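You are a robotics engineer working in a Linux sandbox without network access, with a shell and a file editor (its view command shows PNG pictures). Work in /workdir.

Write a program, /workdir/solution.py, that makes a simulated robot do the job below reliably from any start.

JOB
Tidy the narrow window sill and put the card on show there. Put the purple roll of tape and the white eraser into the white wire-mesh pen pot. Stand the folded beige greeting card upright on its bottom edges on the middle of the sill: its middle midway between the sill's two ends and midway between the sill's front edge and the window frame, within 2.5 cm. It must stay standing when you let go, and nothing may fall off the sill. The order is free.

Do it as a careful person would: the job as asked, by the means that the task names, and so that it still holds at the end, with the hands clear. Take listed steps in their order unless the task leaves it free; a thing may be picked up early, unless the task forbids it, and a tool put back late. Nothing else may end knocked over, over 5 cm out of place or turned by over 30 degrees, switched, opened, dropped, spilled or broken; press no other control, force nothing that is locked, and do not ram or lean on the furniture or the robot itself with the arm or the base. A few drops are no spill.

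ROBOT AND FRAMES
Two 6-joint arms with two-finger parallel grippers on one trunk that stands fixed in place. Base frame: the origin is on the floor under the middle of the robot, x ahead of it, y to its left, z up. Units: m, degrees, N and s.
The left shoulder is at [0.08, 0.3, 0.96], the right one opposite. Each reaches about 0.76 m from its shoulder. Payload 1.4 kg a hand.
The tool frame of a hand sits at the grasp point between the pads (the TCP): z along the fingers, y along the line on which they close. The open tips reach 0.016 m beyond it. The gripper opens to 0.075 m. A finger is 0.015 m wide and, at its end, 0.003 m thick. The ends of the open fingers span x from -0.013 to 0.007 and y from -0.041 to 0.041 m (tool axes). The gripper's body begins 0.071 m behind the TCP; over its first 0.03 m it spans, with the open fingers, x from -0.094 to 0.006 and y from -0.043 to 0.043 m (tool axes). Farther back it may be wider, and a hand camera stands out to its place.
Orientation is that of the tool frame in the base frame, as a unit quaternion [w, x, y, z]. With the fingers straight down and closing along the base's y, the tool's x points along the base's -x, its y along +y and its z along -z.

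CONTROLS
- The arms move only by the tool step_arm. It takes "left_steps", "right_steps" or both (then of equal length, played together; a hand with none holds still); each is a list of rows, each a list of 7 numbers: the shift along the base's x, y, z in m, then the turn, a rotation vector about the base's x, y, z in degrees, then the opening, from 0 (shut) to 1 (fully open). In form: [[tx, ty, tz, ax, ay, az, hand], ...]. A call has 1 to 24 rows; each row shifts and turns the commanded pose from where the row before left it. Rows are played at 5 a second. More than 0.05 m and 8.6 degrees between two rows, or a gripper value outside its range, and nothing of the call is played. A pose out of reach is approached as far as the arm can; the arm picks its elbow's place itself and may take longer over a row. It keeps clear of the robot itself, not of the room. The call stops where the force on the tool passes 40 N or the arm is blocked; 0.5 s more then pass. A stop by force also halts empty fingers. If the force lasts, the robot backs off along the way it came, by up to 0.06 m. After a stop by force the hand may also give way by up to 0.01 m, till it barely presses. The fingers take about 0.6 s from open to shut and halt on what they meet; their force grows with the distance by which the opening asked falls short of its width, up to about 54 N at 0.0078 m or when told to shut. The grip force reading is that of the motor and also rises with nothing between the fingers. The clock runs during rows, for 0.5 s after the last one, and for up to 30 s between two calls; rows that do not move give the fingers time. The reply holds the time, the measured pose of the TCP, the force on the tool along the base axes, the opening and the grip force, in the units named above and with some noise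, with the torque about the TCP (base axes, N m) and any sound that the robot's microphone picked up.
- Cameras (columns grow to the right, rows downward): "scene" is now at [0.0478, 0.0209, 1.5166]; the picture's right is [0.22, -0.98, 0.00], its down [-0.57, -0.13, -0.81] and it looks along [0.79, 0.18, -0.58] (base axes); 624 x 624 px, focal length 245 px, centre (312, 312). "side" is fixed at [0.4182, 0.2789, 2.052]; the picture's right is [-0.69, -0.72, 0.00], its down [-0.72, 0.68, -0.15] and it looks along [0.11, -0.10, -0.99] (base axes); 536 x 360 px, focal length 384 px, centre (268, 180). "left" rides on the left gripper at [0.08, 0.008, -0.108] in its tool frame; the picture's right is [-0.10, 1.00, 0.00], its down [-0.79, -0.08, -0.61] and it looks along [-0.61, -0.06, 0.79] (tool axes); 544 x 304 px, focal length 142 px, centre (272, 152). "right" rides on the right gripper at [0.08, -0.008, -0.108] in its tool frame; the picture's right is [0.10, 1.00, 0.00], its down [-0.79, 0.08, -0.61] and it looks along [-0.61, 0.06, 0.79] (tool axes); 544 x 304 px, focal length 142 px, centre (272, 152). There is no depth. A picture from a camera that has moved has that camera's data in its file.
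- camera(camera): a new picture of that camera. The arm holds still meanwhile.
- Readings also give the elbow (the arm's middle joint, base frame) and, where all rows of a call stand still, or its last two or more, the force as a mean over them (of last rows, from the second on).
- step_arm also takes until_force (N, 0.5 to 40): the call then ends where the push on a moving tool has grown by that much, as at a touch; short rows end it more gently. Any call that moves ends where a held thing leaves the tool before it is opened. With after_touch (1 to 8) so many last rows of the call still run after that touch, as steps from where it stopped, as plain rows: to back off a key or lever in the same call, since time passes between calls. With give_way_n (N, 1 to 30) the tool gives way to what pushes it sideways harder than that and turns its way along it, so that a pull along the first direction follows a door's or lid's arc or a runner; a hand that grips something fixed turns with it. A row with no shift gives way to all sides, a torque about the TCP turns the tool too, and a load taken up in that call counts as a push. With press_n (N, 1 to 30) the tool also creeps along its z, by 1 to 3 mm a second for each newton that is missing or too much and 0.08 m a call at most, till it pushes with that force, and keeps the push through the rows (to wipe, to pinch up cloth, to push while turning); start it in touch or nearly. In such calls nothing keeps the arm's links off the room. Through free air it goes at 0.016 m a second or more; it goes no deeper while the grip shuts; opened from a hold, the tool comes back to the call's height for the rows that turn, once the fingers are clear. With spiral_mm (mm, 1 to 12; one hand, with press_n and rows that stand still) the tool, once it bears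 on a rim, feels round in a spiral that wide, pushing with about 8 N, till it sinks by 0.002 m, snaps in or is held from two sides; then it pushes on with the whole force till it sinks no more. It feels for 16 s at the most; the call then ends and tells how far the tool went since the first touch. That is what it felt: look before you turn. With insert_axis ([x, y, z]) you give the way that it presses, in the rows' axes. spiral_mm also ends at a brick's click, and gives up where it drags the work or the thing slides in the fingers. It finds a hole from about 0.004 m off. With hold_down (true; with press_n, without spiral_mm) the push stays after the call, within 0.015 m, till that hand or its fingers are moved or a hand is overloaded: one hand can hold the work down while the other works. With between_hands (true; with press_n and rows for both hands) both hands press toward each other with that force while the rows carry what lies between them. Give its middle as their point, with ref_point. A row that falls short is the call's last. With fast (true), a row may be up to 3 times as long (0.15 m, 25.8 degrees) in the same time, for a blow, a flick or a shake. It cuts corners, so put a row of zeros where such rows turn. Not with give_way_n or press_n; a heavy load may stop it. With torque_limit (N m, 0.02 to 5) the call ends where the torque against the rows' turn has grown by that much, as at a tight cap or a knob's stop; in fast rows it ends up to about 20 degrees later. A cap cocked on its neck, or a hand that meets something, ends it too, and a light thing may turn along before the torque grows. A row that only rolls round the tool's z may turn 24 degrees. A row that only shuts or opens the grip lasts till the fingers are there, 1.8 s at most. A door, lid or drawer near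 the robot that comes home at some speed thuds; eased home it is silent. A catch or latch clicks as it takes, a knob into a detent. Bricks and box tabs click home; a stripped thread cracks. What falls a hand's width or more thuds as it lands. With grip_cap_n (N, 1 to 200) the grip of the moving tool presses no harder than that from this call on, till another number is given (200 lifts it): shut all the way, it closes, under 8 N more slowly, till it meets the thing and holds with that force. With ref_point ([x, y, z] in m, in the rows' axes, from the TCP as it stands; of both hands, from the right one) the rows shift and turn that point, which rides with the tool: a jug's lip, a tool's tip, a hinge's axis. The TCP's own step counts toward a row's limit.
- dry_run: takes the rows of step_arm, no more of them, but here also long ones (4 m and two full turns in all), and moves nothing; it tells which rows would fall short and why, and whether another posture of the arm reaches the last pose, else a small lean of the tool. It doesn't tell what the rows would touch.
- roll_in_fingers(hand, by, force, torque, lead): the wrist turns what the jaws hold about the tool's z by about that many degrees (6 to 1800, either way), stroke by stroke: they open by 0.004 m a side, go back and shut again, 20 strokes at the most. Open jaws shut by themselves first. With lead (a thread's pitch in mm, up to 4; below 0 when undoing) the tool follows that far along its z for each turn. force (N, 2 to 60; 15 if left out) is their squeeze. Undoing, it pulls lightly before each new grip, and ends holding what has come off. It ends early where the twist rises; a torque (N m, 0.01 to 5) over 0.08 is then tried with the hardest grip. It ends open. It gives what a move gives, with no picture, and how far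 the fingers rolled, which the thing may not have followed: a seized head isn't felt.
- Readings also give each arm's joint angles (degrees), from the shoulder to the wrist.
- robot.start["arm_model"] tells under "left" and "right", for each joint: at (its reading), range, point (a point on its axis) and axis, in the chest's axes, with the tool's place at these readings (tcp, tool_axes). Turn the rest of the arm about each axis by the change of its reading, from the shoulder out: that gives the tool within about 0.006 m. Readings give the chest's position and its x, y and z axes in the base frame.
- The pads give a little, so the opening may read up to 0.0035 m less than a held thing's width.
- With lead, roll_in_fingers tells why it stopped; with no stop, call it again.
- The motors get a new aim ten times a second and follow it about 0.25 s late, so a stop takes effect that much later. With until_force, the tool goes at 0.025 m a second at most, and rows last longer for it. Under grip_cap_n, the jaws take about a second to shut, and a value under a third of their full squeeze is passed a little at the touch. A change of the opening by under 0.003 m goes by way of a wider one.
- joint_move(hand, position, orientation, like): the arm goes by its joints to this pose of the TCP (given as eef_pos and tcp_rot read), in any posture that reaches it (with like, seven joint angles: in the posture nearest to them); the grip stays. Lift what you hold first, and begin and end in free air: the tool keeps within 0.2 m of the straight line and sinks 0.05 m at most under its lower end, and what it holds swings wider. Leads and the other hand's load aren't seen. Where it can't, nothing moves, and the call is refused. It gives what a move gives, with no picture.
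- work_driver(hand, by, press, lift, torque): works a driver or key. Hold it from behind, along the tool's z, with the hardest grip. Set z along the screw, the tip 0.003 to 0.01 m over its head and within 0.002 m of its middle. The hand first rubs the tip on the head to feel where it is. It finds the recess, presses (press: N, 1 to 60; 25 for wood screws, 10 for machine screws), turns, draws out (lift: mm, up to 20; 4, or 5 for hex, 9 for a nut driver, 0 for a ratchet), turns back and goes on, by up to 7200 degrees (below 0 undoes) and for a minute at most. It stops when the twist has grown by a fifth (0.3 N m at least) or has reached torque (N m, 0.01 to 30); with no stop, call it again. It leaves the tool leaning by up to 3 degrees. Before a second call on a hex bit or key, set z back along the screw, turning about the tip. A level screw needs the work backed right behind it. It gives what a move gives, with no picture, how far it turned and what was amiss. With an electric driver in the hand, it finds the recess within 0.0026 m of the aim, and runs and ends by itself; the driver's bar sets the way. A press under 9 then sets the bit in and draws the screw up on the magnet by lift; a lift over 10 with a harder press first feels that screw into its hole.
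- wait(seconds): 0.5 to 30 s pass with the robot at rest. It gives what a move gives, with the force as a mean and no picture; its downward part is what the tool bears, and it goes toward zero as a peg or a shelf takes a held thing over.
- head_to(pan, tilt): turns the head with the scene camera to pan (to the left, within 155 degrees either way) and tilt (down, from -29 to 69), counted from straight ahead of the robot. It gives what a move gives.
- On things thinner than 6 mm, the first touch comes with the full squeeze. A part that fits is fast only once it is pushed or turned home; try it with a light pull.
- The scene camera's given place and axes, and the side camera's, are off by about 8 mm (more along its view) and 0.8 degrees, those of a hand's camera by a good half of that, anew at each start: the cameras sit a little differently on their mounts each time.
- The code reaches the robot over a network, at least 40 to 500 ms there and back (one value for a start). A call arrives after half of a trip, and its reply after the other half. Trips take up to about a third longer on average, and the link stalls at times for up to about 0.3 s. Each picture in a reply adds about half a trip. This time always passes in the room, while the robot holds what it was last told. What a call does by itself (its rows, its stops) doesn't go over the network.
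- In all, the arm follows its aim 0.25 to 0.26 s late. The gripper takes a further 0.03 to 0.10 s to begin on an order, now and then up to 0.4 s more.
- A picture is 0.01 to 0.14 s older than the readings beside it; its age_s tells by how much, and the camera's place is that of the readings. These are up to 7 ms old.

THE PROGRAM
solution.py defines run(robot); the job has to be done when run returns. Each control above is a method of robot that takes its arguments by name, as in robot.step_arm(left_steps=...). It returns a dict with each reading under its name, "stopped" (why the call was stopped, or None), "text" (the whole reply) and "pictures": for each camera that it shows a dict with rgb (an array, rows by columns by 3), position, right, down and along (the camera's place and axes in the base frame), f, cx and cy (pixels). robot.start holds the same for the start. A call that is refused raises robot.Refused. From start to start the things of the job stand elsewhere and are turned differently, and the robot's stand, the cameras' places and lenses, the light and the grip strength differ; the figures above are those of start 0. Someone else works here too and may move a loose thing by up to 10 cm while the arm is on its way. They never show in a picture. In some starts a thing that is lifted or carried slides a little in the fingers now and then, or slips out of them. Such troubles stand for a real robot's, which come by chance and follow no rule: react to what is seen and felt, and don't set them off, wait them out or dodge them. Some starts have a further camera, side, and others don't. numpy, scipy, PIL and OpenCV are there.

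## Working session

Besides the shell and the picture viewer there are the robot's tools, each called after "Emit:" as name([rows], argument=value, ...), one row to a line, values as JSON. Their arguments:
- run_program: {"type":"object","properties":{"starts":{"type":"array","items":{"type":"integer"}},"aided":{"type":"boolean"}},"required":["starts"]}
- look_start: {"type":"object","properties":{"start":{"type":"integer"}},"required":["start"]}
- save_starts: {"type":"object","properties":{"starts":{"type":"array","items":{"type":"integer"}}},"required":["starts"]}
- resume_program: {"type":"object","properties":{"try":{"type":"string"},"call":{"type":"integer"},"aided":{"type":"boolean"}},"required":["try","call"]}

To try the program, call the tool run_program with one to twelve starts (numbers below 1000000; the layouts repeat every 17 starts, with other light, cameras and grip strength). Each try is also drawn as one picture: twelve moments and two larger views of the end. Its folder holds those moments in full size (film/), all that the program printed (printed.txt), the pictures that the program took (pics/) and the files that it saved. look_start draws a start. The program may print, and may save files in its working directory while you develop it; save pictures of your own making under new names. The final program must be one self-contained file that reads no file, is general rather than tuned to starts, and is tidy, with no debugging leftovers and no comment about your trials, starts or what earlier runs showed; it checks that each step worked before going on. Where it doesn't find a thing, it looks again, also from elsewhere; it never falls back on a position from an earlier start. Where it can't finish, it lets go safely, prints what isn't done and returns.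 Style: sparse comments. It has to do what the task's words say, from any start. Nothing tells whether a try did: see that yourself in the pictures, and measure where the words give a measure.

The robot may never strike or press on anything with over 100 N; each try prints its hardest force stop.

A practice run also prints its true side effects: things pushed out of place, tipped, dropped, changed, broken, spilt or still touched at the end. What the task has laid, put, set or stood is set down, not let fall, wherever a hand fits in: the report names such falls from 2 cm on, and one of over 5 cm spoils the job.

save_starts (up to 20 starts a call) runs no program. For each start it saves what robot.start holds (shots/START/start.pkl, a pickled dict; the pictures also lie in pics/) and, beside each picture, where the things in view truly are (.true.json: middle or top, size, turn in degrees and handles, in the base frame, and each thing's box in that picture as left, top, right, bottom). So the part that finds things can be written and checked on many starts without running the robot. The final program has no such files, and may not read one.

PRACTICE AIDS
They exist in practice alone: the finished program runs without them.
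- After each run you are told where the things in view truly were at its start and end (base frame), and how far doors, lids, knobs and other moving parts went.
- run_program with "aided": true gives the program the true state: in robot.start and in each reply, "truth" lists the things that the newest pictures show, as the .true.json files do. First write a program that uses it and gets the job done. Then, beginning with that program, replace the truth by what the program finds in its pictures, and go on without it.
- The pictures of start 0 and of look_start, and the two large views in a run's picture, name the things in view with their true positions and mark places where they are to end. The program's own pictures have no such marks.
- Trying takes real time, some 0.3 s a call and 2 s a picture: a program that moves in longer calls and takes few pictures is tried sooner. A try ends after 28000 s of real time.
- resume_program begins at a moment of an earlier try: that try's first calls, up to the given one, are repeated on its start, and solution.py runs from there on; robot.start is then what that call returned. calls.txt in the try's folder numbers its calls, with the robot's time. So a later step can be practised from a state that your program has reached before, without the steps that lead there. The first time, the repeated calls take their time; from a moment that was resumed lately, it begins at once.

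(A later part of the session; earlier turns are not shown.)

View /workdir/v/a.png

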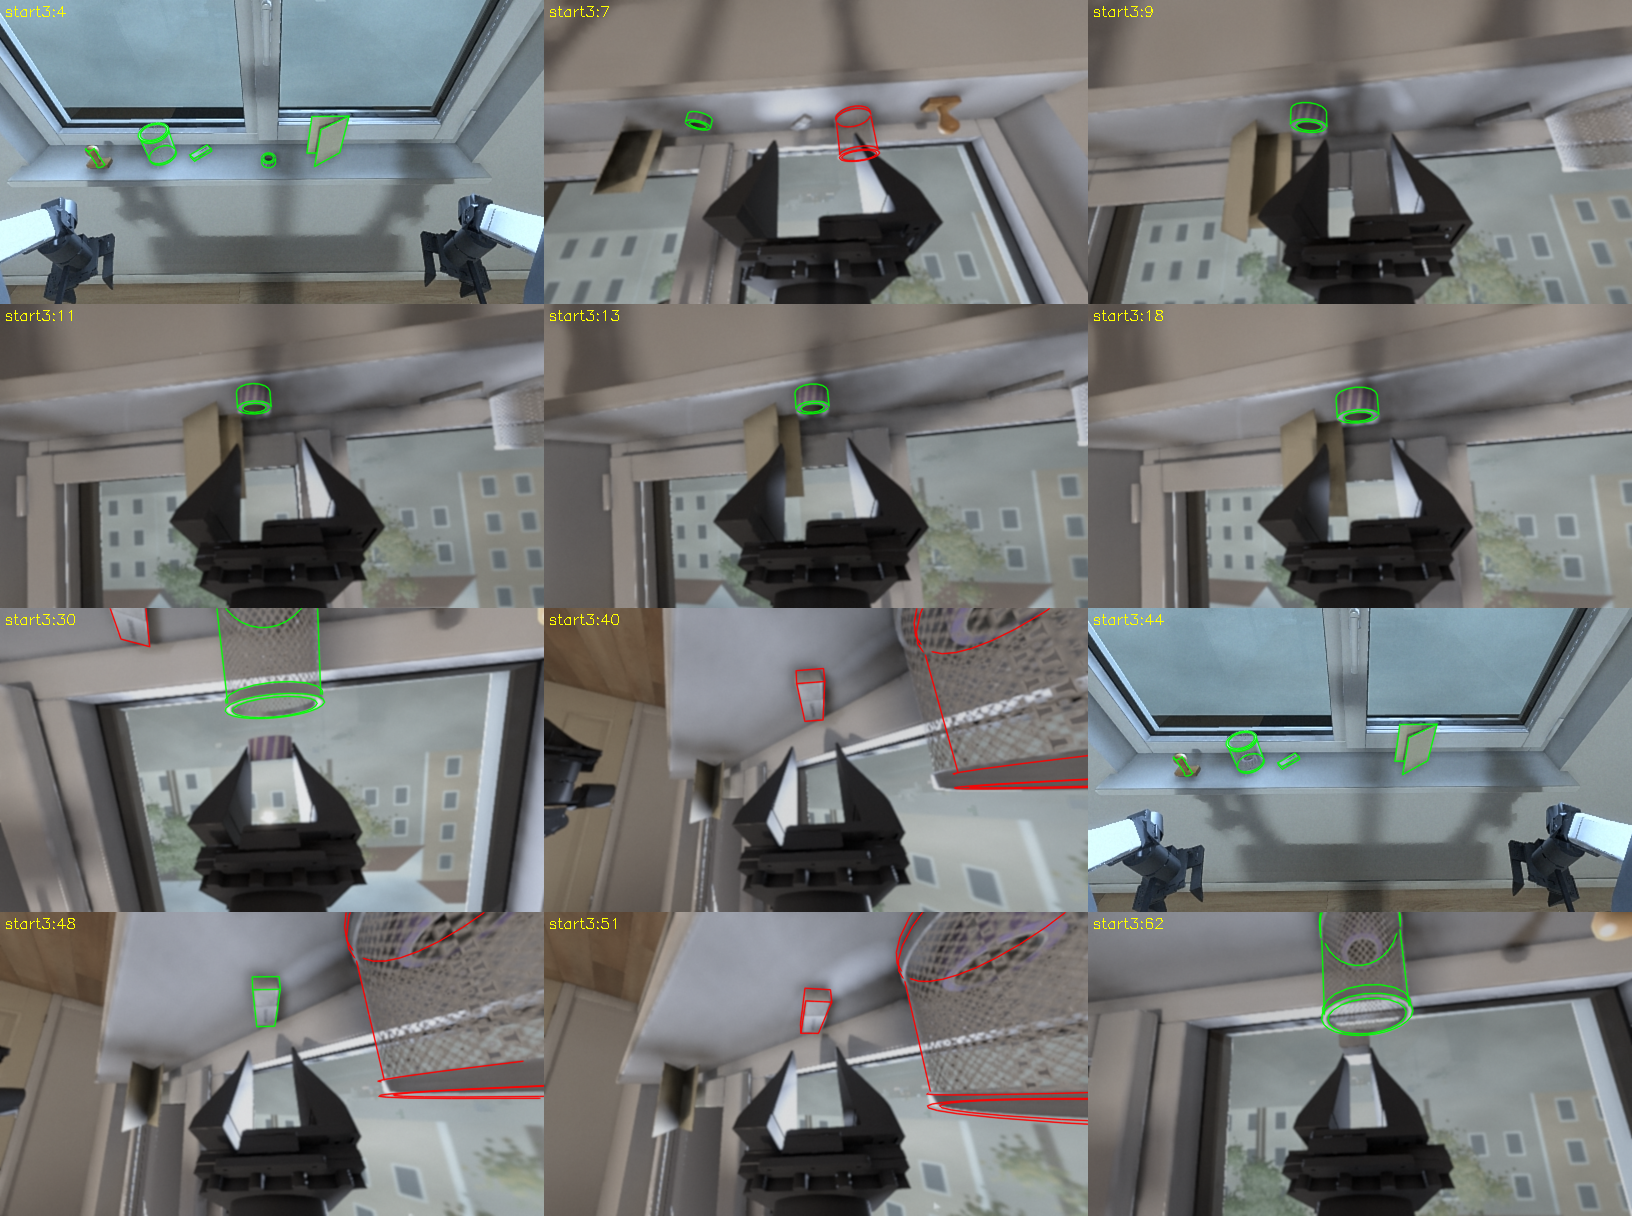

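```bash
cd /workdir && cat mk.sh && wc -l src/*.py dev.py && cat src/a_geo.py src/b_view.py
```

```text
cat src/*.py > sol.py
if [ "$1" = dev ]; then cat sol.py dev.py > solution.py; fi
if [ "$1" = final ]; then cp sol.py solution.py; fi
   76 src/a_geo.py
  199 src/b_view.py
  227 src/c_things.py
   32 src/d_arm.py
  163 src/e_room.py
  111 src/f_plan.py
  153 src/g_ctl.py
  238 src/h_job.py
   63 dev.py
 1262 total
"""Puts the tape roll and the eraser into the pen pot and stands the card on the middle of the sill.

Every picture is located against the window's edges, which also corrects the arms' readings.
Places are kept in the sill's frame: axes as the base's, origin on the middle of the sill's top.
"""
import cv2
import numpy as np
from scipy.spatial.transform import Rotation

UP = np.array([0.0, 0.0, 1.0])


def turn(vector):
    return Rotation.from_rotvec(vector).as_matrix()


def turn_of(R):
    return Rotation.from_matrix(R).as_rotvec()


def aim(heading, tilt):
    """Tool axes with the fingers tilted from straight down toward a heading (degrees)."""
    angles = np.stack(np.broadcast_arrays(heading, 180.0 - np.asarray(tilt)), -1)
    return Rotation.from_euler('ZY', angles, degrees=True).as_matrix()


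def unit(v):
    return v / (np.linalg.norm(v, axis=-1, keepdims=True) + 1e-12)


def grid(*axes):
    return np.stack(np.meshgrid(*axes, indexing='ij'), -1).reshape(-1, len(axes)).astype(float)


def steps(reach, step):
    n = int(reach / step + 1e-6)
    return np.arange(-n, n + 1) * step


def arc(radius, z, start=0, end=360, n=16):
    a = np.radians(np.linspace(start, end, n + 1))
    return np.c_[radius * np.cos(a), radius * np.sin(a), np.full(n + 1, z)]


def chop(points, n=1):
    """Cuts each leg of a polyline into n strokes (start, end)."""
    P = np.asarray(points, float)
    Q = np.concatenate([np.linspace(a, b, n + 1)[:-1] for a, b in zip(P, P[1:])] + [P[-1:]])
    return np.stack([Q[:-1], Q[1:]], 1)


def outside(*excess):
    """Signed distance to a solid, from how far a point lies beyond each of its square-set bounds."""
    return np.sqrt(sum(np.maximum(e, 0) ** 2 for e in excess)) + np.minimum(np.maximum.reduce(excess), 0)


def ahead(heading):
    a = np.radians(heading)
    return np.stack([np.cos(a), np.sin(a), 0 * a], -1)


def climb(score, x, step, halvings=5):
    """Pattern search for the nearest peak of a score that takes a batch of rows."""
    x, step = np.array(x, float), np.array(step, float)
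    moves = grid(*[[0, -1, 1] if s else [0] for s in step])
    for _ in range(40):
        s = score(x + moves * step)
        i = s.argmax()
        x = x + moves[i] * step
        if i == 0:
            step, halvings = step / 2, halvings - 1
            if not halvings:
                break
    return x, s[i]


# ---------------------------------------------------------------- pictures

SILL_FRONT, SILL_HALF, FRAME_X = -0.0575, 0.694, 0.086
# Long edges of the window: axis (1 y, 2 z), x, z or y, from, to, brighter side (0 either).
WINDOW_EDGES = np.array([
    [1, -.0554, -.0035, -.68, .68, 1],
    [1, .0876, .0488, .04, .60, 1],
    [1, .1136, .0505, .05, .59, -1],
    [1, .1387, .0520, .05, .59, 1],
    [1, .0667, .0381, -.64, -.02, 1],
    [1, .0695, .0970, -.56, -.09, 1],
    [1, .0985, .1010, -.55, -.09, -1],
    [2, .0833, .6662, .02, .60, 1],
    [2, .0859, .6192, .06, .60, 1],
    [2, .1111, .6170, .07, .60, -1],
    [2, .1343, .6151, .07, .60, 1],
    [2, .1355, .0309, .07, .60, -1],
    [2, .1144, .0262, .07, .60, 1],
    [2, .0700, -.0795, .12, .60, 1],
    [2, .1012, -.5715, .12, .60, 1],
    [2, .1218, -.5667, .12, .60, -1],
    [2, .0806, -.0120, .05, .60, 0],
])
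# Outline of one fully open finger as its own hand camera sees it (tool axes).
FINGER_OUTLINE = np.array([[-.035, .0385, -.022], [-.003, .0371, .012], [.004, .0392, .0186],
                           [.005, .0413, .0181], [.007, .0425, -.002], [.007, .0541, -.035]])


def sample(image, uv):
    m = uv.reshape(-1, 2).astype(np.float32)
    n = len(m)
    m = np.concatenate([m, np.zeros((512 - n % 512, 2), np.float32)]).reshape(-1, 512, 2)
    out = cv2.remap(image, m, None, cv2.INTER_LINEAR, borderMode=cv2.BORDER_CONSTANT)
    return out.reshape((-1,) + image.shape[2:])[:n].reshape(uv.shape[:-1] + image.shape[2:])


def slopes(image, sigma):
    b = cv2.GaussianBlur(image, (0, 0), sigma)
    return np.dstack([cv2.Sobel(b, -1, 1, 0), cv2.Sobel(b, -1, 0, 1)]) / 8


class View:
    """A picture with its camera's place p and axes R (columns right, down, along)."""

    def __init__(self, picture):
        self.rgb, self.f = picture['rgb'], picture['f']
        self.centre = np.array([picture['cx'], picture['cy']]) - 0.5
        self.p = np.array(picture['position'], float)
        self.R = turn(turn_of(np.c_[picture['right'], picture['down'], picture['along']]))
        self.light = np.log(self.rgb.astype(np.float32).mean(2) + 25)
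        self.slope = slopes(self.light, 0.7)
        self.free = np.ones(self.light.shape, np.float32)

    def pixel(self, P):
        d = ((P - self.p).reshape(-1, 3) @ self.R).reshape(np.shape(P))
        return np.clip(self.centre + self.f * d[..., :2] / np.maximum(d[..., 2:], 1e-4), -9999, 9999)

    def ray(self, uv):
        return unit(np.concatenate([(uv - self.centre) / self.f, np.ones(uv.shape[:-1] + (1,))], -1) @ self.R.T)

    def trace(self, strokes):
        """Middle, right-hand normal and length of strokes in the picture."""
        uv = self.pixel(strokes)
        t = uv[..., 1, :] - uv[..., 0, :]
        length = np.hypot(t[..., 0], t[..., 1]) + 1e-6
        return uv[..., 0, :] + t / 2, t[..., ::-1] * [-1, 1] / length[..., None], length

    def hide(self, P, margin=2):
        """Takes the hull of these points out of the search."""
        P = P[(P - self.p) @ self.R[:, 2] > 0.01]
        if len(P) > 2:
            hull = cv2.convexHull(self.pixel(P).round().astype(np.int32))
            cv2.fillConvexPoly(self.free, hull, 0)
            cv2.polylines(self.free, [hull], True, 0, 2 * margin)

    def mount(self):
        """Finds the camera's shift on its mount from the open fingers; the view is in tool axes."""
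        strokes = np.r_[chop(FINGER_OUTLINE, 6), chop((FINGER_OUTLINE * [1, -1, 1])[::-1], 6)]

        def score(shifts):
            uv, n, length = self.trace(strokes - shifts[:, None, None])
            w = np.sqrt(length)
            return (np.tanh(-(sample(self.slope, uv) * n).sum(-1) / 0.25) * w).sum(1) / w.sum(1)

        shifts = grid(steps(.014, .0015), steps(.014, .0015), steps(.021, .003)) @ self.R.T
        return climb(score, shifts[score(shifts).argmax()], [.001] * 3)

    def square_up(self, span):
        """Turns the camera by up to span degrees till the picture's lines run along y and z."""
        grey = np.clip((self.light - 3.2) * 105, 0, 255).astype(np.uint8)
        lines = cv2.createLineSegmentDetector(0, 1.0, 0.6, 0.8).detect(cv2.GaussianBlur(grey, (0, 0), 0.7))[0]
        if lines is None:
            return
        lines = lines.reshape(-1, 2, 2)
        length = np.linalg.norm(lines[:, 0] - lines[:, 1], axis=1)
        keep = (length > 16) & (sample(self.free, lines.mean(1)) > 0.5)
        lines, length = lines[keep], length[keep]
        normals = unit(np.cross(self.ray(lines[:, 0]), self.ray(lines[:, 1])))
        sigma, span = 0.002 + 0.25 / length, np.radians(span)
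        turns = grid(*[steps(span, span / 6)] * 3)
        miss = np.abs(turn(turns)[:, 1:] @ normals.T).min(1)
        votes = (length * np.exp(-0.5 * (miss / (sigma + span / 6)) ** 2)).sum(1)
        D = turn(turns[(votes * np.exp(-0.08 * (turns ** 2).sum(1) / span ** 2)).argmax()])
        for slack in (3, 3, 2, 2, 1, 1, 1):
            m = normals @ D.T
            axes = np.eye(3)[1 + np.abs(m[:, 1:]).argmin(1)]
            r, J = (m * axes).sum(1), np.cross(m, axes)
            w = 1 / sigma ** 2 / (1 + (r / (slack * sigma)) ** 2) ** 2
            prior = 4 / span ** 2
            D = turn(-np.linalg.solve(J.T * w @ J + prior * np.eye(3), J.T * w @ r + prior * turn_of(D))) @ D
        self.R = D @ self.R

    def window_edges(self, gap):
        for k, (axis, x, other, low, high, _) in enumerate(WINDOW_EDGES):
            t = np.linspace(low, high, 700)
            P = grid([x], t, [other]) if axis == 1 else grid([x], [other], t)
            uv = self.pixel(P)
            keep = ((P - self.p) @ self.R[:, 2] > 0.03) & (sample(self.free, uv) > 0.99)
            keep &= (uv > 3).all(1) & (uv < np.array(self.free.shape[::-1]) - 4).all(1)
            if keep.sum() > 3:
                P, uv = P[keep], uv[keep]
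                i = np.unique(np.linalg.norm(uv - uv[0], axis=1) // gap, return_index=True)[1]
                if len(i) > 3:
                    yield k, P[i], unit(uv[-1] - uv[0])[::-1] * [-1, 1]

    def slide(self, span, step):
        """Shifts the camera by up to span to where the window's edges fit best."""
        offsets = [steps(s, step) for s in span]
        votes = [np.zeros((len(offsets[0]), len(offsets[i]))) for i in (2, 1)]
        for k, P, n in self.window_edges(8):
            axis, side = int(WINDOW_EDGES[k, 0]), WINDOW_EDGES[k, 5]
            if side:
                d = grid(*[[0] if i == axis else offsets[i] for i in range(3)])
                g = sample(self.slope, self.pixel(P - d[:, None])) @ n
                votes[axis - 1] += np.tanh(side * g / 0.08).sum(1).reshape(votes[axis - 1].shape) / (len(P) + 8)
        shifts = grid(*offsets)
        total = (votes[0][:, None, :] + votes[1][:, :, None]).ravel() - 0.5 * ((shifts / span) ** 2).sum(1)
        self.p = self.p + shifts[total.argmax()]

    def edge_misses(self, reach):
        """For each window edge: how far off it is seen, weights, and derivatives by the camera's pose."""
        along = steps(reach, 0.5)
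        for k, P, n in self.window_edges(5):
            side, uv, j = WINDOW_EDGES[k, 5], self.pixel(P), np.arange(len(P))
            g = sample(self.slope, uv[:, None] + along[:, None] * n) @ n
            g = cv2.blur(g * side if side else np.abs(g), (1, 3))
            i = np.clip((g * np.exp(-0.5 * (along / reach) ** 2)).argmax(1), 1, len(along) - 2)
            a, b, c = g[j, i - 1], g[j, i], g[j, i + 1]
            peak = (b >= a) & (b >= c) & (b > 0.008)
            miss = np.where(peak, along[i] + 0.25 * (a - c) / np.minimum(a - 2 * b + c, -1e-6), 0)
            weight = peak * np.tanh(b / 0.04) ** 2 * (25 if side else 8) / (len(P) + 10)
            J = np.stack([(self.pixel(P + 1e-4 * e) - uv) @ n for e in np.eye(3)], 1) / 1e-4
            yield k, miss, weight, np.c_[-J, np.cross(J, P - self.p)]

    def locate(self, span, turn_span):
        """Fits the camera's pose to the window; returns the fit's covariance and its support."""
        self.square_up(turn_span)
        self.slide(np.array(span, float), max(0.002, max(span) / 45))
        p0, R0 = self.p, self.R
        H = prior = np.diag([0.012 ** -2] * 3 + [0.005 ** -2] * 3)
        support = 0
        for reach, slack in ((3, 1.5), (2.5, 1), (2, 0.7), (2, 0.7)):
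            rows = list(self.edge_misses(reach))
            if not rows:
                break
            miss, weight, J = (np.concatenate([row[i] for row in rows]) for i in (1, 2, 3))
            x, drift = np.zeros(6), np.r_[self.p - p0, turn_of(self.R @ R0.T)]
            for _ in range(3):
                w = weight / (1 + ((miss - J @ x) / slack) ** 2) ** 2
                H = J.T * w @ J + prior
                x = np.linalg.solve(H, J.T * w @ miss - prior @ drift)
            self.p, self.R, support = self.p + x[:3], turn(x[3:]) @ self.R, w.sum() / 25
        return np.linalg.inv(H), support

    def prepare(self):
        """Colour against the white of the sill, and sharp edges other than the window's own."""
        r, g, b = cv2.split(np.log(cv2.GaussianBlur(self.rgb.astype(np.float32), (0, 0), 0.8) + 20))
        chroma = np.dstack([r - b, (r + b) / 2 - g])
        top = self.rgb.max(2).astype(np.float32)
        ys = steps(0.6, 0.01)
        uv = self.pixel(np.r_[grid(np.arange(-.05, .08, .02), ys, [0]), grid([FRAME_X], ys, [.015, .03])])
        usable = (np.abs(sample(top, uv) - 140) < 100) & (sample(self.free, uv) > 0.5)
        white = np.median(sample(chroma, uv)[usable] if usable.sum() > 10 else chroma.reshape(-1, 2), 0)
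        self.chroma = (chroma - white) * np.clip((254 - top[..., None]) / 20, 0, 1)
        self.warmth = [slopes(self.chroma[..., 0], 0.5), slopes(self.chroma[..., 0], 1.8) * 1.7]
        band = np.zeros(top.shape, np.uint8)
        for x, z in ((SILL_FRONT, -.004), (SILL_FRONT + .003, 0), (FRAME_X, 0)):
            P = grid([x], ys, [z])
            line = self.pixel(P[(P - self.p) @ self.R[:, 2] > 0.02]).round().astype(np.int32)
            cv2.polylines(band, [line], False, 1, 3)
        uv = grid(*map(np.arange, top.shape))[:, ::-1].reshape(top.shape + (2,))
        across = unit((np.cross(self.ray(uv), [0, 1, 0]) @ self.R)[..., :2]).astype(np.float32)
        soft = slopes(self.light, 3.5)
        self.sharp = []
        for sigma, gain in ((0.7, 1.0), (1.4, 1.7)):
            g = (slopes(self.light, sigma) - soft) * gain
            self.sharp.append(g - band[..., None] * (g * across).sum(-1, keepdims=True) * across)
```

```bash
cd /workdir && cat src/c_things.py src/d_arm.py src/e_room.py
```

```text
# ---------------------------------------------------------------- things

class Thing:
    """A shape, with poses (x, y, yaw) on the sill or (x, y, yaw, z, roll, pitch) anywhere.

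    Strokes of side 1 run anticlockwise round something darker; of side 0, they are any edge.
    """
    yaws, softness, colour_weight = [0.0], 0.04, 0.0

    def frames(self, poses, eye=None):
        poses = np.atleast_2d(poses)
        full = np.zeros((len(poses), 6))
        full[:, :poses.shape[1]] = poses
        if len(self.yaws) == 1 and eye is not None:
            full[:, 2] = np.arctan2(full[:, 1] - eye[1], full[:, 0] - eye[0])
        return Rotation.from_euler('ZXY', full[:, [2, 4, 5]]).as_matrix(), full[:, [0, 1, 3]]

    def place(self, points, pose):
        R, t = self.frames(pose)
        return points @ R[0].T + t[0]

    def distance(self, P):
        return outside(np.hypot(P[..., 0], P[..., 1]) - self.radius, P[..., 2] - self.height)

    def shown(self, eyes):
        return np.ones((len(eyes), len(self.side))), self.side

    def colour(self, view, R, t):
        uv = view.pixel(self.spots @ R.transpose(0, 2, 1) + t[:, None])
        seen = sample(view.free, uv)
        return (self.tint(sample(view.chroma, uv)) * seen).sum(1) / (seen.sum(1) + 0.15 * len(self.spots))

    def fit(self, view, uv, n, side, coarse):
        across, along = split(sample(view.sharp[coarse], uv), n)
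        return squash(np.where(side > 0, across, 0.6 * np.abs(across)) - 0.5 * along, self.softness)

    def score(self, view, poses, coarse=False):
        R, t = self.frames(poses, view.p)
        strokes = self.strokes.reshape(-1, 3) @ R.transpose(0, 2, 1) + t[:, None]
        uv, n, length = view.trace(strokes.reshape(len(R), -1, 2, 3))
        weight, side = self.shown(((view.p - t)[:, None] @ R)[:, 0])
        weight = weight * np.minimum(length, 15)
        seen = weight * sample(view.free, uv)
        edges = (self.fit(view, uv, n, side, coarse) * seen).sum(1) / (0.7 * seen.sum(1) + 0.3 * weight.sum(1) + 1e-6)
        return edges + (self.colour_weight * self.colour(view, R, t) if self.colour_weight else 0)

    def promising(self, view, places):
        R, t = self.frames(places, view.p)
        match = self.colour(view, R, t)
        return match > max(0.15, 0.5 * match.max())

    def find(self, view, near=None, reach=0.13):
        """The best pose on the sill, anywhere or near a known one, and its score."""
        places = grid(np.arange(SILL_FRONT + 0.004, FRAME_X - 0.008, 0.004), steps(SILL_HALF - 0.04, 0.004), [0])
        yaws = self.yaws
        if near is not None:
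            places = places[np.linalg.norm(places[:, :2] - near[:2], axis=1) < reach]
            yaws = self.yaws_near(near[2])
        places = places[self.promising(view, places)] if len(places) else places
        if not len(places):
            return None, 0.0

        def kept(X):
            return 0 if near is None else 0.3 * self.enough / (1 + ((X - near)[..., :2] ** 2).sum(-1) / 0.015 ** 2)

        poses = (places[:, None] + np.outer(yaws, [0, 0, 1])).reshape(-1, 3)
        scores = np.concatenate([self.score(view, poses[i:i + 3000], True) for i in range(0, len(poses), 3000)])
        scores = scores + kept(poses)
        found = []
        for _ in range(6):
            pose = poses[scores.argmax()]
            scores[np.linalg.norm((poses - pose) * [1, 1, 0.03], axis=1) < 0.012] = -9
            step = [.002, .002, .06 * (len(yaws) > 1)]
            pose = climb(lambda X: self.score(view, X, True), pose, step, 2)[0]
            found.append(climb(lambda X: self.score(view, X), pose, np.array(step) / 2, 3))
        return max(found, key=lambda f: f[1] + kept(f[0]))

    def yaws_near(self, yaw):
        return self.yaws


def split(g, n):
    return g[..., 0] * n[..., 0] + g[..., 1] * n[..., 1], np.abs(g[..., 0] * n[..., 1] - g[..., 1] * n[..., 0])


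def squash(fit, softness):
    return np.maximum(fit, fit / 2) / (np.abs(fit) + softness)


def wall(radius, height):
    """Outline of the near wall of a cylinder that is seen along +x."""
    near = arc(radius, 0, 98, 262, 8)
    return np.r_[chop(near), chop([near[-1], near[-1] + height * UP], 3),
                 chop(near[::-1] + height * UP), chop([near[0] + height * UP, near[0]], 3)]


def sides(*groups):
    return (np.concatenate([g for g, _ in groups]),
            np.concatenate([np.full(len(g), side) for g, side in groups]))


class Tape(Thing):
    name, radius, height, colour_weight, softness, enough = 'tape roll', 0.021, 0.02, 0.5, 0.08, 0.35
    strokes, side = sides((wall(radius, height), 1), (chop(arc(.0148, height, n=12)), 1),
                          (chop(arc(radius, height, -80, 80, 6)), 0))
    spots = np.r_[arc(radius, .006, 120, 240, 9), arc(radius, .014, 115, 245, 9), arc(.018, height, n=8)]
    hull = np.r_[arc(radius, 0), arc(radius, height)]

    def tint(self, c):
        return np.tanh(c[..., 1] / 0.06)


class Stamp(Thing):
    name, radius, height, colour_weight, softness, enough = 'stamp', 0.033, 0.078, 1.0, 0.2, 0.2
    strokes, side = sides((wall(.012, .07), 0))
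    spots = np.r_[grid([-.012, .012], [-.026, -.012, .012, .026], [.008]), grid([0], [0], [.03, .05, .07])]
    hull = np.r_[grid([-.018, .018], [-.034, .034], [0, .02]), arc(.017, .06, n=8), arc(.012, .08, n=8)]

    def frames(self, poses, eye=None):
        return super().frames(poses)

    def tint(self, c):
        return np.clip((c[..., 0] - 0.35) / 0.25, 0, 1)


class Pot(Thing):
    name, radius, height, softness, enough = 'pen pot', 0.04, 0.098, 0.03, 0.22
    strokes, side = sides((chop(arc(.041, height, 360, 0, 24)), 1), (chop(arc(.0355, height, n=24)), 1),
                          (chop(arc(radius, 0, 95, 265, 12)), 1), (chop(arc(radius, .0065, 265, 95, 12)), 1),
                          (chop(arc(.038, .0055, 85, -85, 12)), 0), (chop(arc(radius, .091, 100, 260, 10)), 0),
                          (chop([[-.004, -.039, .01], [-.004, -.039, .09]], 8), 0),
                          (chop([[-.004, .039, .09], [-.004, .039, .01]], 8), 0))
    hull = np.r_[arc(radius, 0), arc(radius, height)]

    def promising(self, view, places):
        return (places[:, 0] < FRAME_X - 0.03) & (sample(view.free, view.pixel(places + 0.05 * UP)) > 0)


class Eraser(Thing):
    name, yaws, softness, enough = 'eraser', np.radians(np.arange(-90, 90, 10)), 0.04, 0.32

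    def __init__(self, width=0.022, height=0.012):
        self.size = np.array([0.062, width, height])
        corners = np.array([[1, 1, 0], [-1, 1, 0], [-1, -1, 0], [1, -1, 0]]) * self.size / 2
        self.height = height
        strokes, face, kind = [], [], []
        for k in range(4):
            a, b, h, n = corners[k], corners[(k + 1) % 4], height * UP, 3 if k % 2 else 6
            for j, part in enumerate((chop([a, b], n), chop([b + h, a + h], n), chop([b, b + h]))):
                strokes.append(part)
                face += [k] * len(part)
                kind += [j] * len(part)
        self.strokes, self.face, self.kind = np.concatenate(strokes), np.array(face), np.array(kind)
        self.hull = self.strokes[:, 0]

    def distance(self, P):
        d = np.abs(P - self.height / 2 * UP) - self.size / 2
        return outside(d[..., 0], d[..., 1], d[..., 2])

    def shown(self, eyes):
        x, y = eyes[:, 0], eyes[:, 1]
        facing = np.c_[y, -x, -y, x] > self.size[[1, 0, 1, 0]] / 2
        own, beside = facing[:, self.face], facing[:, (self.face + 1) % 4]
        weight = np.choose(self.kind, [own, np.where(own, 1, 0.7), own != beside])
        return weight, own

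    def promising(self, view, places):
        busy = np.linalg.norm(view.sharp[1], axis=2) * view.free
        busy = cv2.dilate(cv2.GaussianBlur(busy, (0, 0), 1), np.ones((5, 5), np.uint8))
        spots = np.r_[arc(.012, .006, n=6), arc(.03, .006, n=12)]
        level = sample(busy, view.pixel(places[:, None] + spots)).max(1)
        return (level > 0.01) & (sample(view.free, view.pixel(places + .006 * UP)) > 0)


class Card(Thing):
    """At yaw 0 the rear panel runs along y and the fold is on the right."""
    name, yaws, height, colour_weight, enough = 'card', np.radians(np.arange(-180, 180, 8)), 0.148, 0.3, 0.7
    rear, fold, front = np.array([[.028, .0525, 0], [.028, -.0525, 0], [-.028, .0365, 0]])
    strokes = np.r_[chop([fold, rear, rear + height * UP, fold + height * UP], 7),
                    chop([fold, front, front + height * UP, fold + height * UP, fold], 7)]
    hull = strokes[:, 0]
    spots = np.r_[grid([0], [.12, .5, .88], [.02, .07, .13]) @ [UP, rear - fold, UP],
                  grid([0], [.12, .5, .88], [.02, .07, .13]) @ [UP, front - fold, UP]] + fold

    def tint(self, c):
        return np.clip(np.minimum(c[..., 0] / 0.15, (0.75 - c[..., 0]) / 0.15), 0, 1) * np.clip(-c[..., 1] / 0.02, 0, 1)

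    def distance(self, P):
        gaps = []
        for edge in (self.rear, self.front):
            along, Q = unit(edge - self.fold), P - (edge + self.fold) / 2
            gaps.append(outside(np.abs(Q @ along) - .0525, np.abs(Q @ np.cross(along, UP)), Q[..., 2] - self.height))
        return np.minimum(*gaps)

    def meets(self, eyes, rays, before=np.inf):
        """Whether rays from the eyes meet a panel."""
        met = False
        for edge in (self.rear, self.front):
            along = unit(edge - self.fold)
            normal = np.cross(along, UP)
            t = (self.fold - eyes) @ normal / (rays @ normal + 1e-9)
            hit = eyes + t[..., None] * rays - self.fold
            met = met | ((t < before) & (np.abs(hit @ along - .0525) < .0525) & (np.abs(hit[..., 2] - .074) < .074))
        return met

    def shown(self, eyes):
        eyes = eyes[:, None]
        rays = self.strokes.mean(1) - eyes
        aside = unit(np.cross(rays, self.strokes[:, 1] - self.strokes[:, 0])) * 0.003
        return ~self.meets(eyes, rays, 0.999), 1.0 * self.meets(eyes, rays - aside) - self.meets(eyes, rays + aside)

    def fit(self, view, uv, n, side, coarse):
        across, along = split(sample(view.warmth[coarse], uv), n)
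        edge = super().fit(view, uv, n, 0, coarse)
        return np.where(side == 0, 0.4 + edge, squash(-side * across - 0.5 * along, 0.02) + 0.6 * edge)

    def promising(self, view, places):
        sparse = np.round(places[:, :2] / 0.004).sum(1) % 2 == 1
        return super().promising(view, places) & sparse & (places[:, 0] < FRAME_X - 0.025)

    def yaws_near(self, yaw):
        return [yaw]


TAPE, STAMP, POT, ERASER, CARD = Tape(), Stamp(), Pot(), Eraser(), Card()


# ---------------------------------------------------------------- kinematics

UPPER_ARM, FOREARM, FOREARM_BEND = 0.264, 0.2522, 13.8
WRIST_IN_TOOL, WRIST_LINK = np.array([-0.044, 0, -0.167]), 0.074


def posture(root, p, R):
    """Joint places and axes for tool poses, and the reach to spare (m, below 0 out of reach)."""
    z = R[..., 2]
    wrist = p + R @ WRIST_IN_TOOL
    out = unit((wrist - root) * [1, 1, 0])
    side = np.cross(UP, out)
    link = unit(z - (z * side).sum(-1, keepdims=True) * side)
    shoulder, pitch = root + 0.02 * out, wrist - WRIST_LINK * link
    span = np.linalg.norm(pitch - shoulder, axis=-1)

    def lean(v):
        return np.arctan2((v * out).sum(-1), v[..., 2])

    inner = np.arccos(np.clip((UPPER_ARM ** 2 + span ** 2 - FOREARM ** 2) / (2 * UPPER_ARM * span), -1, 1))
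    upper = (lean(pitch - shoulder) - inner)[..., None]
    elbow = shoulder + UPPER_ARM * (np.sin(upper) * out + np.cos(upper) * UP)
    yaw_axis = np.cross(side, link)
    wrist_pitch = (np.degrees(lean(link) - lean(pitch - elbow)) - FOREARM_BEND + 180) % 360 - 180
    wrist_yaw = np.degrees(np.arcsin(np.clip((z * side).sum(-1), -1, 1)))
    roll = np.degrees(np.arccos(np.clip((R[..., 0] * yaw_axis).sum(-1), -1, 1)))
    angles = np.minimum.reduce([88 - np.abs(wrist_pitch), 80 - np.abs(wrist_yaw), 118 - roll])
    spare = np.minimum(UPPER_ARM + FOREARM - span, 0.002 * angles)
    places = np.stack([root + 0 * wrist, shoulder, elbow, pitch, wrist, wrist], -2)
    return places, np.stack([UP + 0 * side, side, side, side, yaw_axis, z], -2), spare


# ---------------------------------------------------------------- room and plans
# A hand pose is (x, y, z, heading, tilt, opening), in m and degrees.

FULL_OPENING, ROOMY = 0.075, 0.02
# Boxes, low and high corner: wall, bottom rail, glass, mullion, left stile, sash, its handle, reveals.
FIXTURES = np.array([
    [0, -2, -1, 1, 2, -.03], [.085, -1, -1, 1, 1, .05], [.108, -1, -1, 1, 1, 1], [.08, -.012, -1, 1, .032, 1],
    [.084, .615, -1, 1, 1, 1], [.065, -1, .037, 1, -.008, 1], [0, -.065, .3, 1, -.025, .48],
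    [0, .665, -1, 1, 2, 1], [0, -2, -1, 1, -.665, 1],
])
SILL = np.array([SILL_FRONT, -SILL_HALF, -.03, 1, SILL_HALF, 0])
# Spheres (x, y, z, radius) in tool axes; a finger's y counts from its pad.
FINGER = np.array([
    [.006, .0015, .015, .0015], [-.005, .0015, .015, .0015], [.005, .002, .007, .002], [-.011, .002, .007, .002],
    [.004, .003, -.001, .003], [-.017, .003, -.001, .003], [.003, .004, -.009, .004], [-.022, .004, -.011, .004],
    [.002, .005, -.017, .005], [-.032, .004, -.02, .004], [.001, .007, -.026, .007], [-.043, .004, -.03, .004],
    [-.001, .009, -.036, .009], [-.025, .009, -.04, .009], [-.058, .005, -.042, .005], [-.003, .011, -.047, .011],
    [-.005, .014, -.058, .014], [-.035, .013, -.06, .013], [-.075, .006, -.051, .006], [-.094, .006, -.056, .006],
])
PALM = np.r_[grid([-.087, -.047, -.007], [-.035, 0, .035], [-.083], [.015]),
             grid([-.044], [0], [-.115, -.15], [.033]), [[-.044, 0, -.185, .045]]]
LENS = np.array([[.087, 0, -.118, .023], [.05, 0, -.122, .013], [.015, 0, -.125, .013]])


class Stuck(Exception):
    """A step can't be done as things stand."""


def box_distance(P, box):
    return outside(*[np.maximum(box[i] - P[..., i], P[..., i] - box[i + 3]) for i in range(3)])


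def axes(poses):
    return aim(poses[..., 3], poses[..., 4])


def carried(points, poses):
    """Points given in tool axes, at each hand pose."""
    return points @ np.swapaxes(axes(poses), -1, -2) + poses[..., None, :3]


def tip_drop(tilt):
    return 0.016 * np.cos(np.radians(tilt)) + 0.007 * np.sin(np.radians(tilt))


def shifted(pose, by):
    return pose + np.concatenate([by, np.zeros(np.shape(by))], -1)


def stride(a, b):
    """Length of a move, with turns counted as the way that the wrist goes."""
    d = b - a
    return np.linalg.norm(d[..., :3], axis=-1) + 0.002 * np.linalg.norm(d[..., 3:5], axis=-1)


class Load:
    """A thing in the fingers: its own axes R and foot t in tool axes."""

    def __init__(self, thing, place, hand):
        R, t = thing.frames(place)
        self.thing, self.R, self.t = thing, axes(hand).T @ R[0], (t[0] - hand[:3]) @ axes(hand)
        self.hull = thing.hull @ self.R.T + self.t
        self.middle = self.t + self.R[:, 2] * thing.height / 2
        self.tilt, self.twist, self.level = hand[4], np.degrees(place[2]) - hand[3], hand[2]


class Room:
    """Where the things stand, and how much room a hand has among them."""

    def __init__(self):
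        self.places = {}

    def gap(self, P, without=()):
        gap = np.minimum.reduce([box_distance(P, box) for box in FIXTURES])
        for thing, place in self.places.items():
            if thing not in without:
                gap = np.minimum(gap, self.gap_to(thing, place, P))
        return gap

    def gap_to(self, thing, place, P):
        R, t = thing.frames(place)
        return thing.distance((P - t[0]) @ R[0])

    def clearance(self, root, poses, load=None, target=None, into=None):
        """Least free room of arm and load at each pose; what may come close has an allowance."""
        R = axes(poses)
        joints, _, spare = posture(root, poses[:, :3], R)
        room = spare + 0.008
        within = spare > -0.01
        poses, R, joints = poses[within], R[within], joints[within]
        spheres = np.r_[FINGER, FINGER * [1, -1, 1, 1], PALM, LENS]
        side = np.r_[np.repeat([1, -1], len(FINGER)), np.zeros(len(PALM) + len(LENS))]
        P = carried(spheres[:, :3], poses) + (side * poses[:, 5:] / 2)[..., None] * R[:, None, :, 1]
        P = np.concatenate([P, joints[:, 3:4], 0.6 * joints[:, 3:4] + 0.4 * joints[:, 2:3]], 1)
        radius, finger = np.r_[spheres[:, 3], 0.05, 0.045], np.r_[side, 0, 0] != 0
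        gap = np.minimum(self.gap(P, (target, into)), box_distance(P, SILL) + ROOMY * finger)
        if target in self.places:
            gap = np.minimum(gap, self.gap_to(target, self.places[target], P) + 0.005)
        if into is not None:
            gap = np.minimum(gap, self.gap_to_rim(P))
        gap = (gap - radius).min(1)
        if load is not None:
            P = carried(load.hull, poses)
            gap = np.minimum(gap, np.minimum(self.gap(P, (into,)) + 0.004, box_distance(P, SILL) + 0.012).min(1))
            if into is not None:
                gap = np.minimum(gap, self.gap_to_rim(P).min(1) + 0.005)
        room[within] = np.minimum(room[within], gap)
        return room

    def gap_to_rim(self, P):
        Q = P - self.places[POT] * [1, 1, 0]
        return outside(np.abs(np.hypot(Q[..., 0], Q[..., 1]) - 0.038) - 0.002, Q[..., 2] - POT.height)

    def best(self, cost, room_of, want):
        """Index and room of the candidate with the least cost, where a lack of room costs too."""
        order, found = np.argsort(cost), (np.inf, 0, -1.0)
        for i in range(0, len(order), 300):
            part = order[i:i + 300]
            if cost[part[0]] >= found[0]:
                break
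            room = room_of(part)
            total = cost[part] + np.maximum(want - room, 0) ** 2 / want * 4
            k = total.argmin()
            found = min(found, (total[k], part[k], room[k]))
        return found[1:]

    def route(self, root, a, b, load=None, target=None):
        """Poses that lead from a to b clear of everything; a load goes low and over the sill."""
        def vias(end, other):
            heights = np.r_[end[2] + [0, .015, .04, .09], max(a[2], b[2]) + 0.04, 0.2]
            if load is not None:
                heights = np.r_[heights, other[2] + [0, .015]]
            places = grid(end[0] - np.array([0, .025, .06, .13]), [end[1]], np.unique(heights))
            return np.concatenate([np.c_[places, np.tile([*turned[3:5], b[5]], (len(places), 1))]
                                   for turned in (end, other)])

        first, last = vias(a, b), vias(b, a)
        pairs = grid(range(len(first)), range(len(last))).astype(int)
        paths = np.stack(np.broadcast_arrays(a, first[pairs[:, 0]], last[pairs[:, 1]], b), 1)
        legs = stride(paths[:, :-1], paths[:, 1:])
        if load is not None:
            middles = (paths[:, :-1] + paths[:, 1:]) / 2
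            legs = legs * (1 + 15 * (middles[..., 2] - load.level).clip(0) + 100 * (-0.02 - middles[..., 0]).clip(0))
        cost = legs.sum(1) + 0.01 * (legs > 1e-6).sum(1)
        ends = self.clearance(root, np.array([a, b]), load, target)
        share = np.linspace(0, 1, 8 + int(stride(a, b) / 0.025))[1:, None]
        order, found = np.argsort(cost), (np.inf, 0, 0)
        for i in range(0, min(len(order), 1500), 30):
            part = order[i:i + 30]
            if cost[part[0]] >= found[0]:
                break
            poses = (paths[part, :-1, None] + share * np.diff(paths[part], axis=1)[:, :, None]).reshape(-1, 6)
            want = np.minimum(ends[0] + 0.25 * stride(a, poses), ends[1] + 0.25 * stride(b, poses)).clip(None, 0.018)
            room = self.clearance(root, poses, load, target)
            lack = (want - room).clip(0).reshape(len(part), -1).max(1)
            total = cost[part] + lack ** 2 * 4000
            k = total.argmin()
            found = min(found, (total[k], part[k], room.reshape(len(part), -1)[k].min()))
        if found[2] < min(0, *ends) - 0.003:
            raise Stuck('no free way for the hand')
        return paths[found[1], 1:]
```

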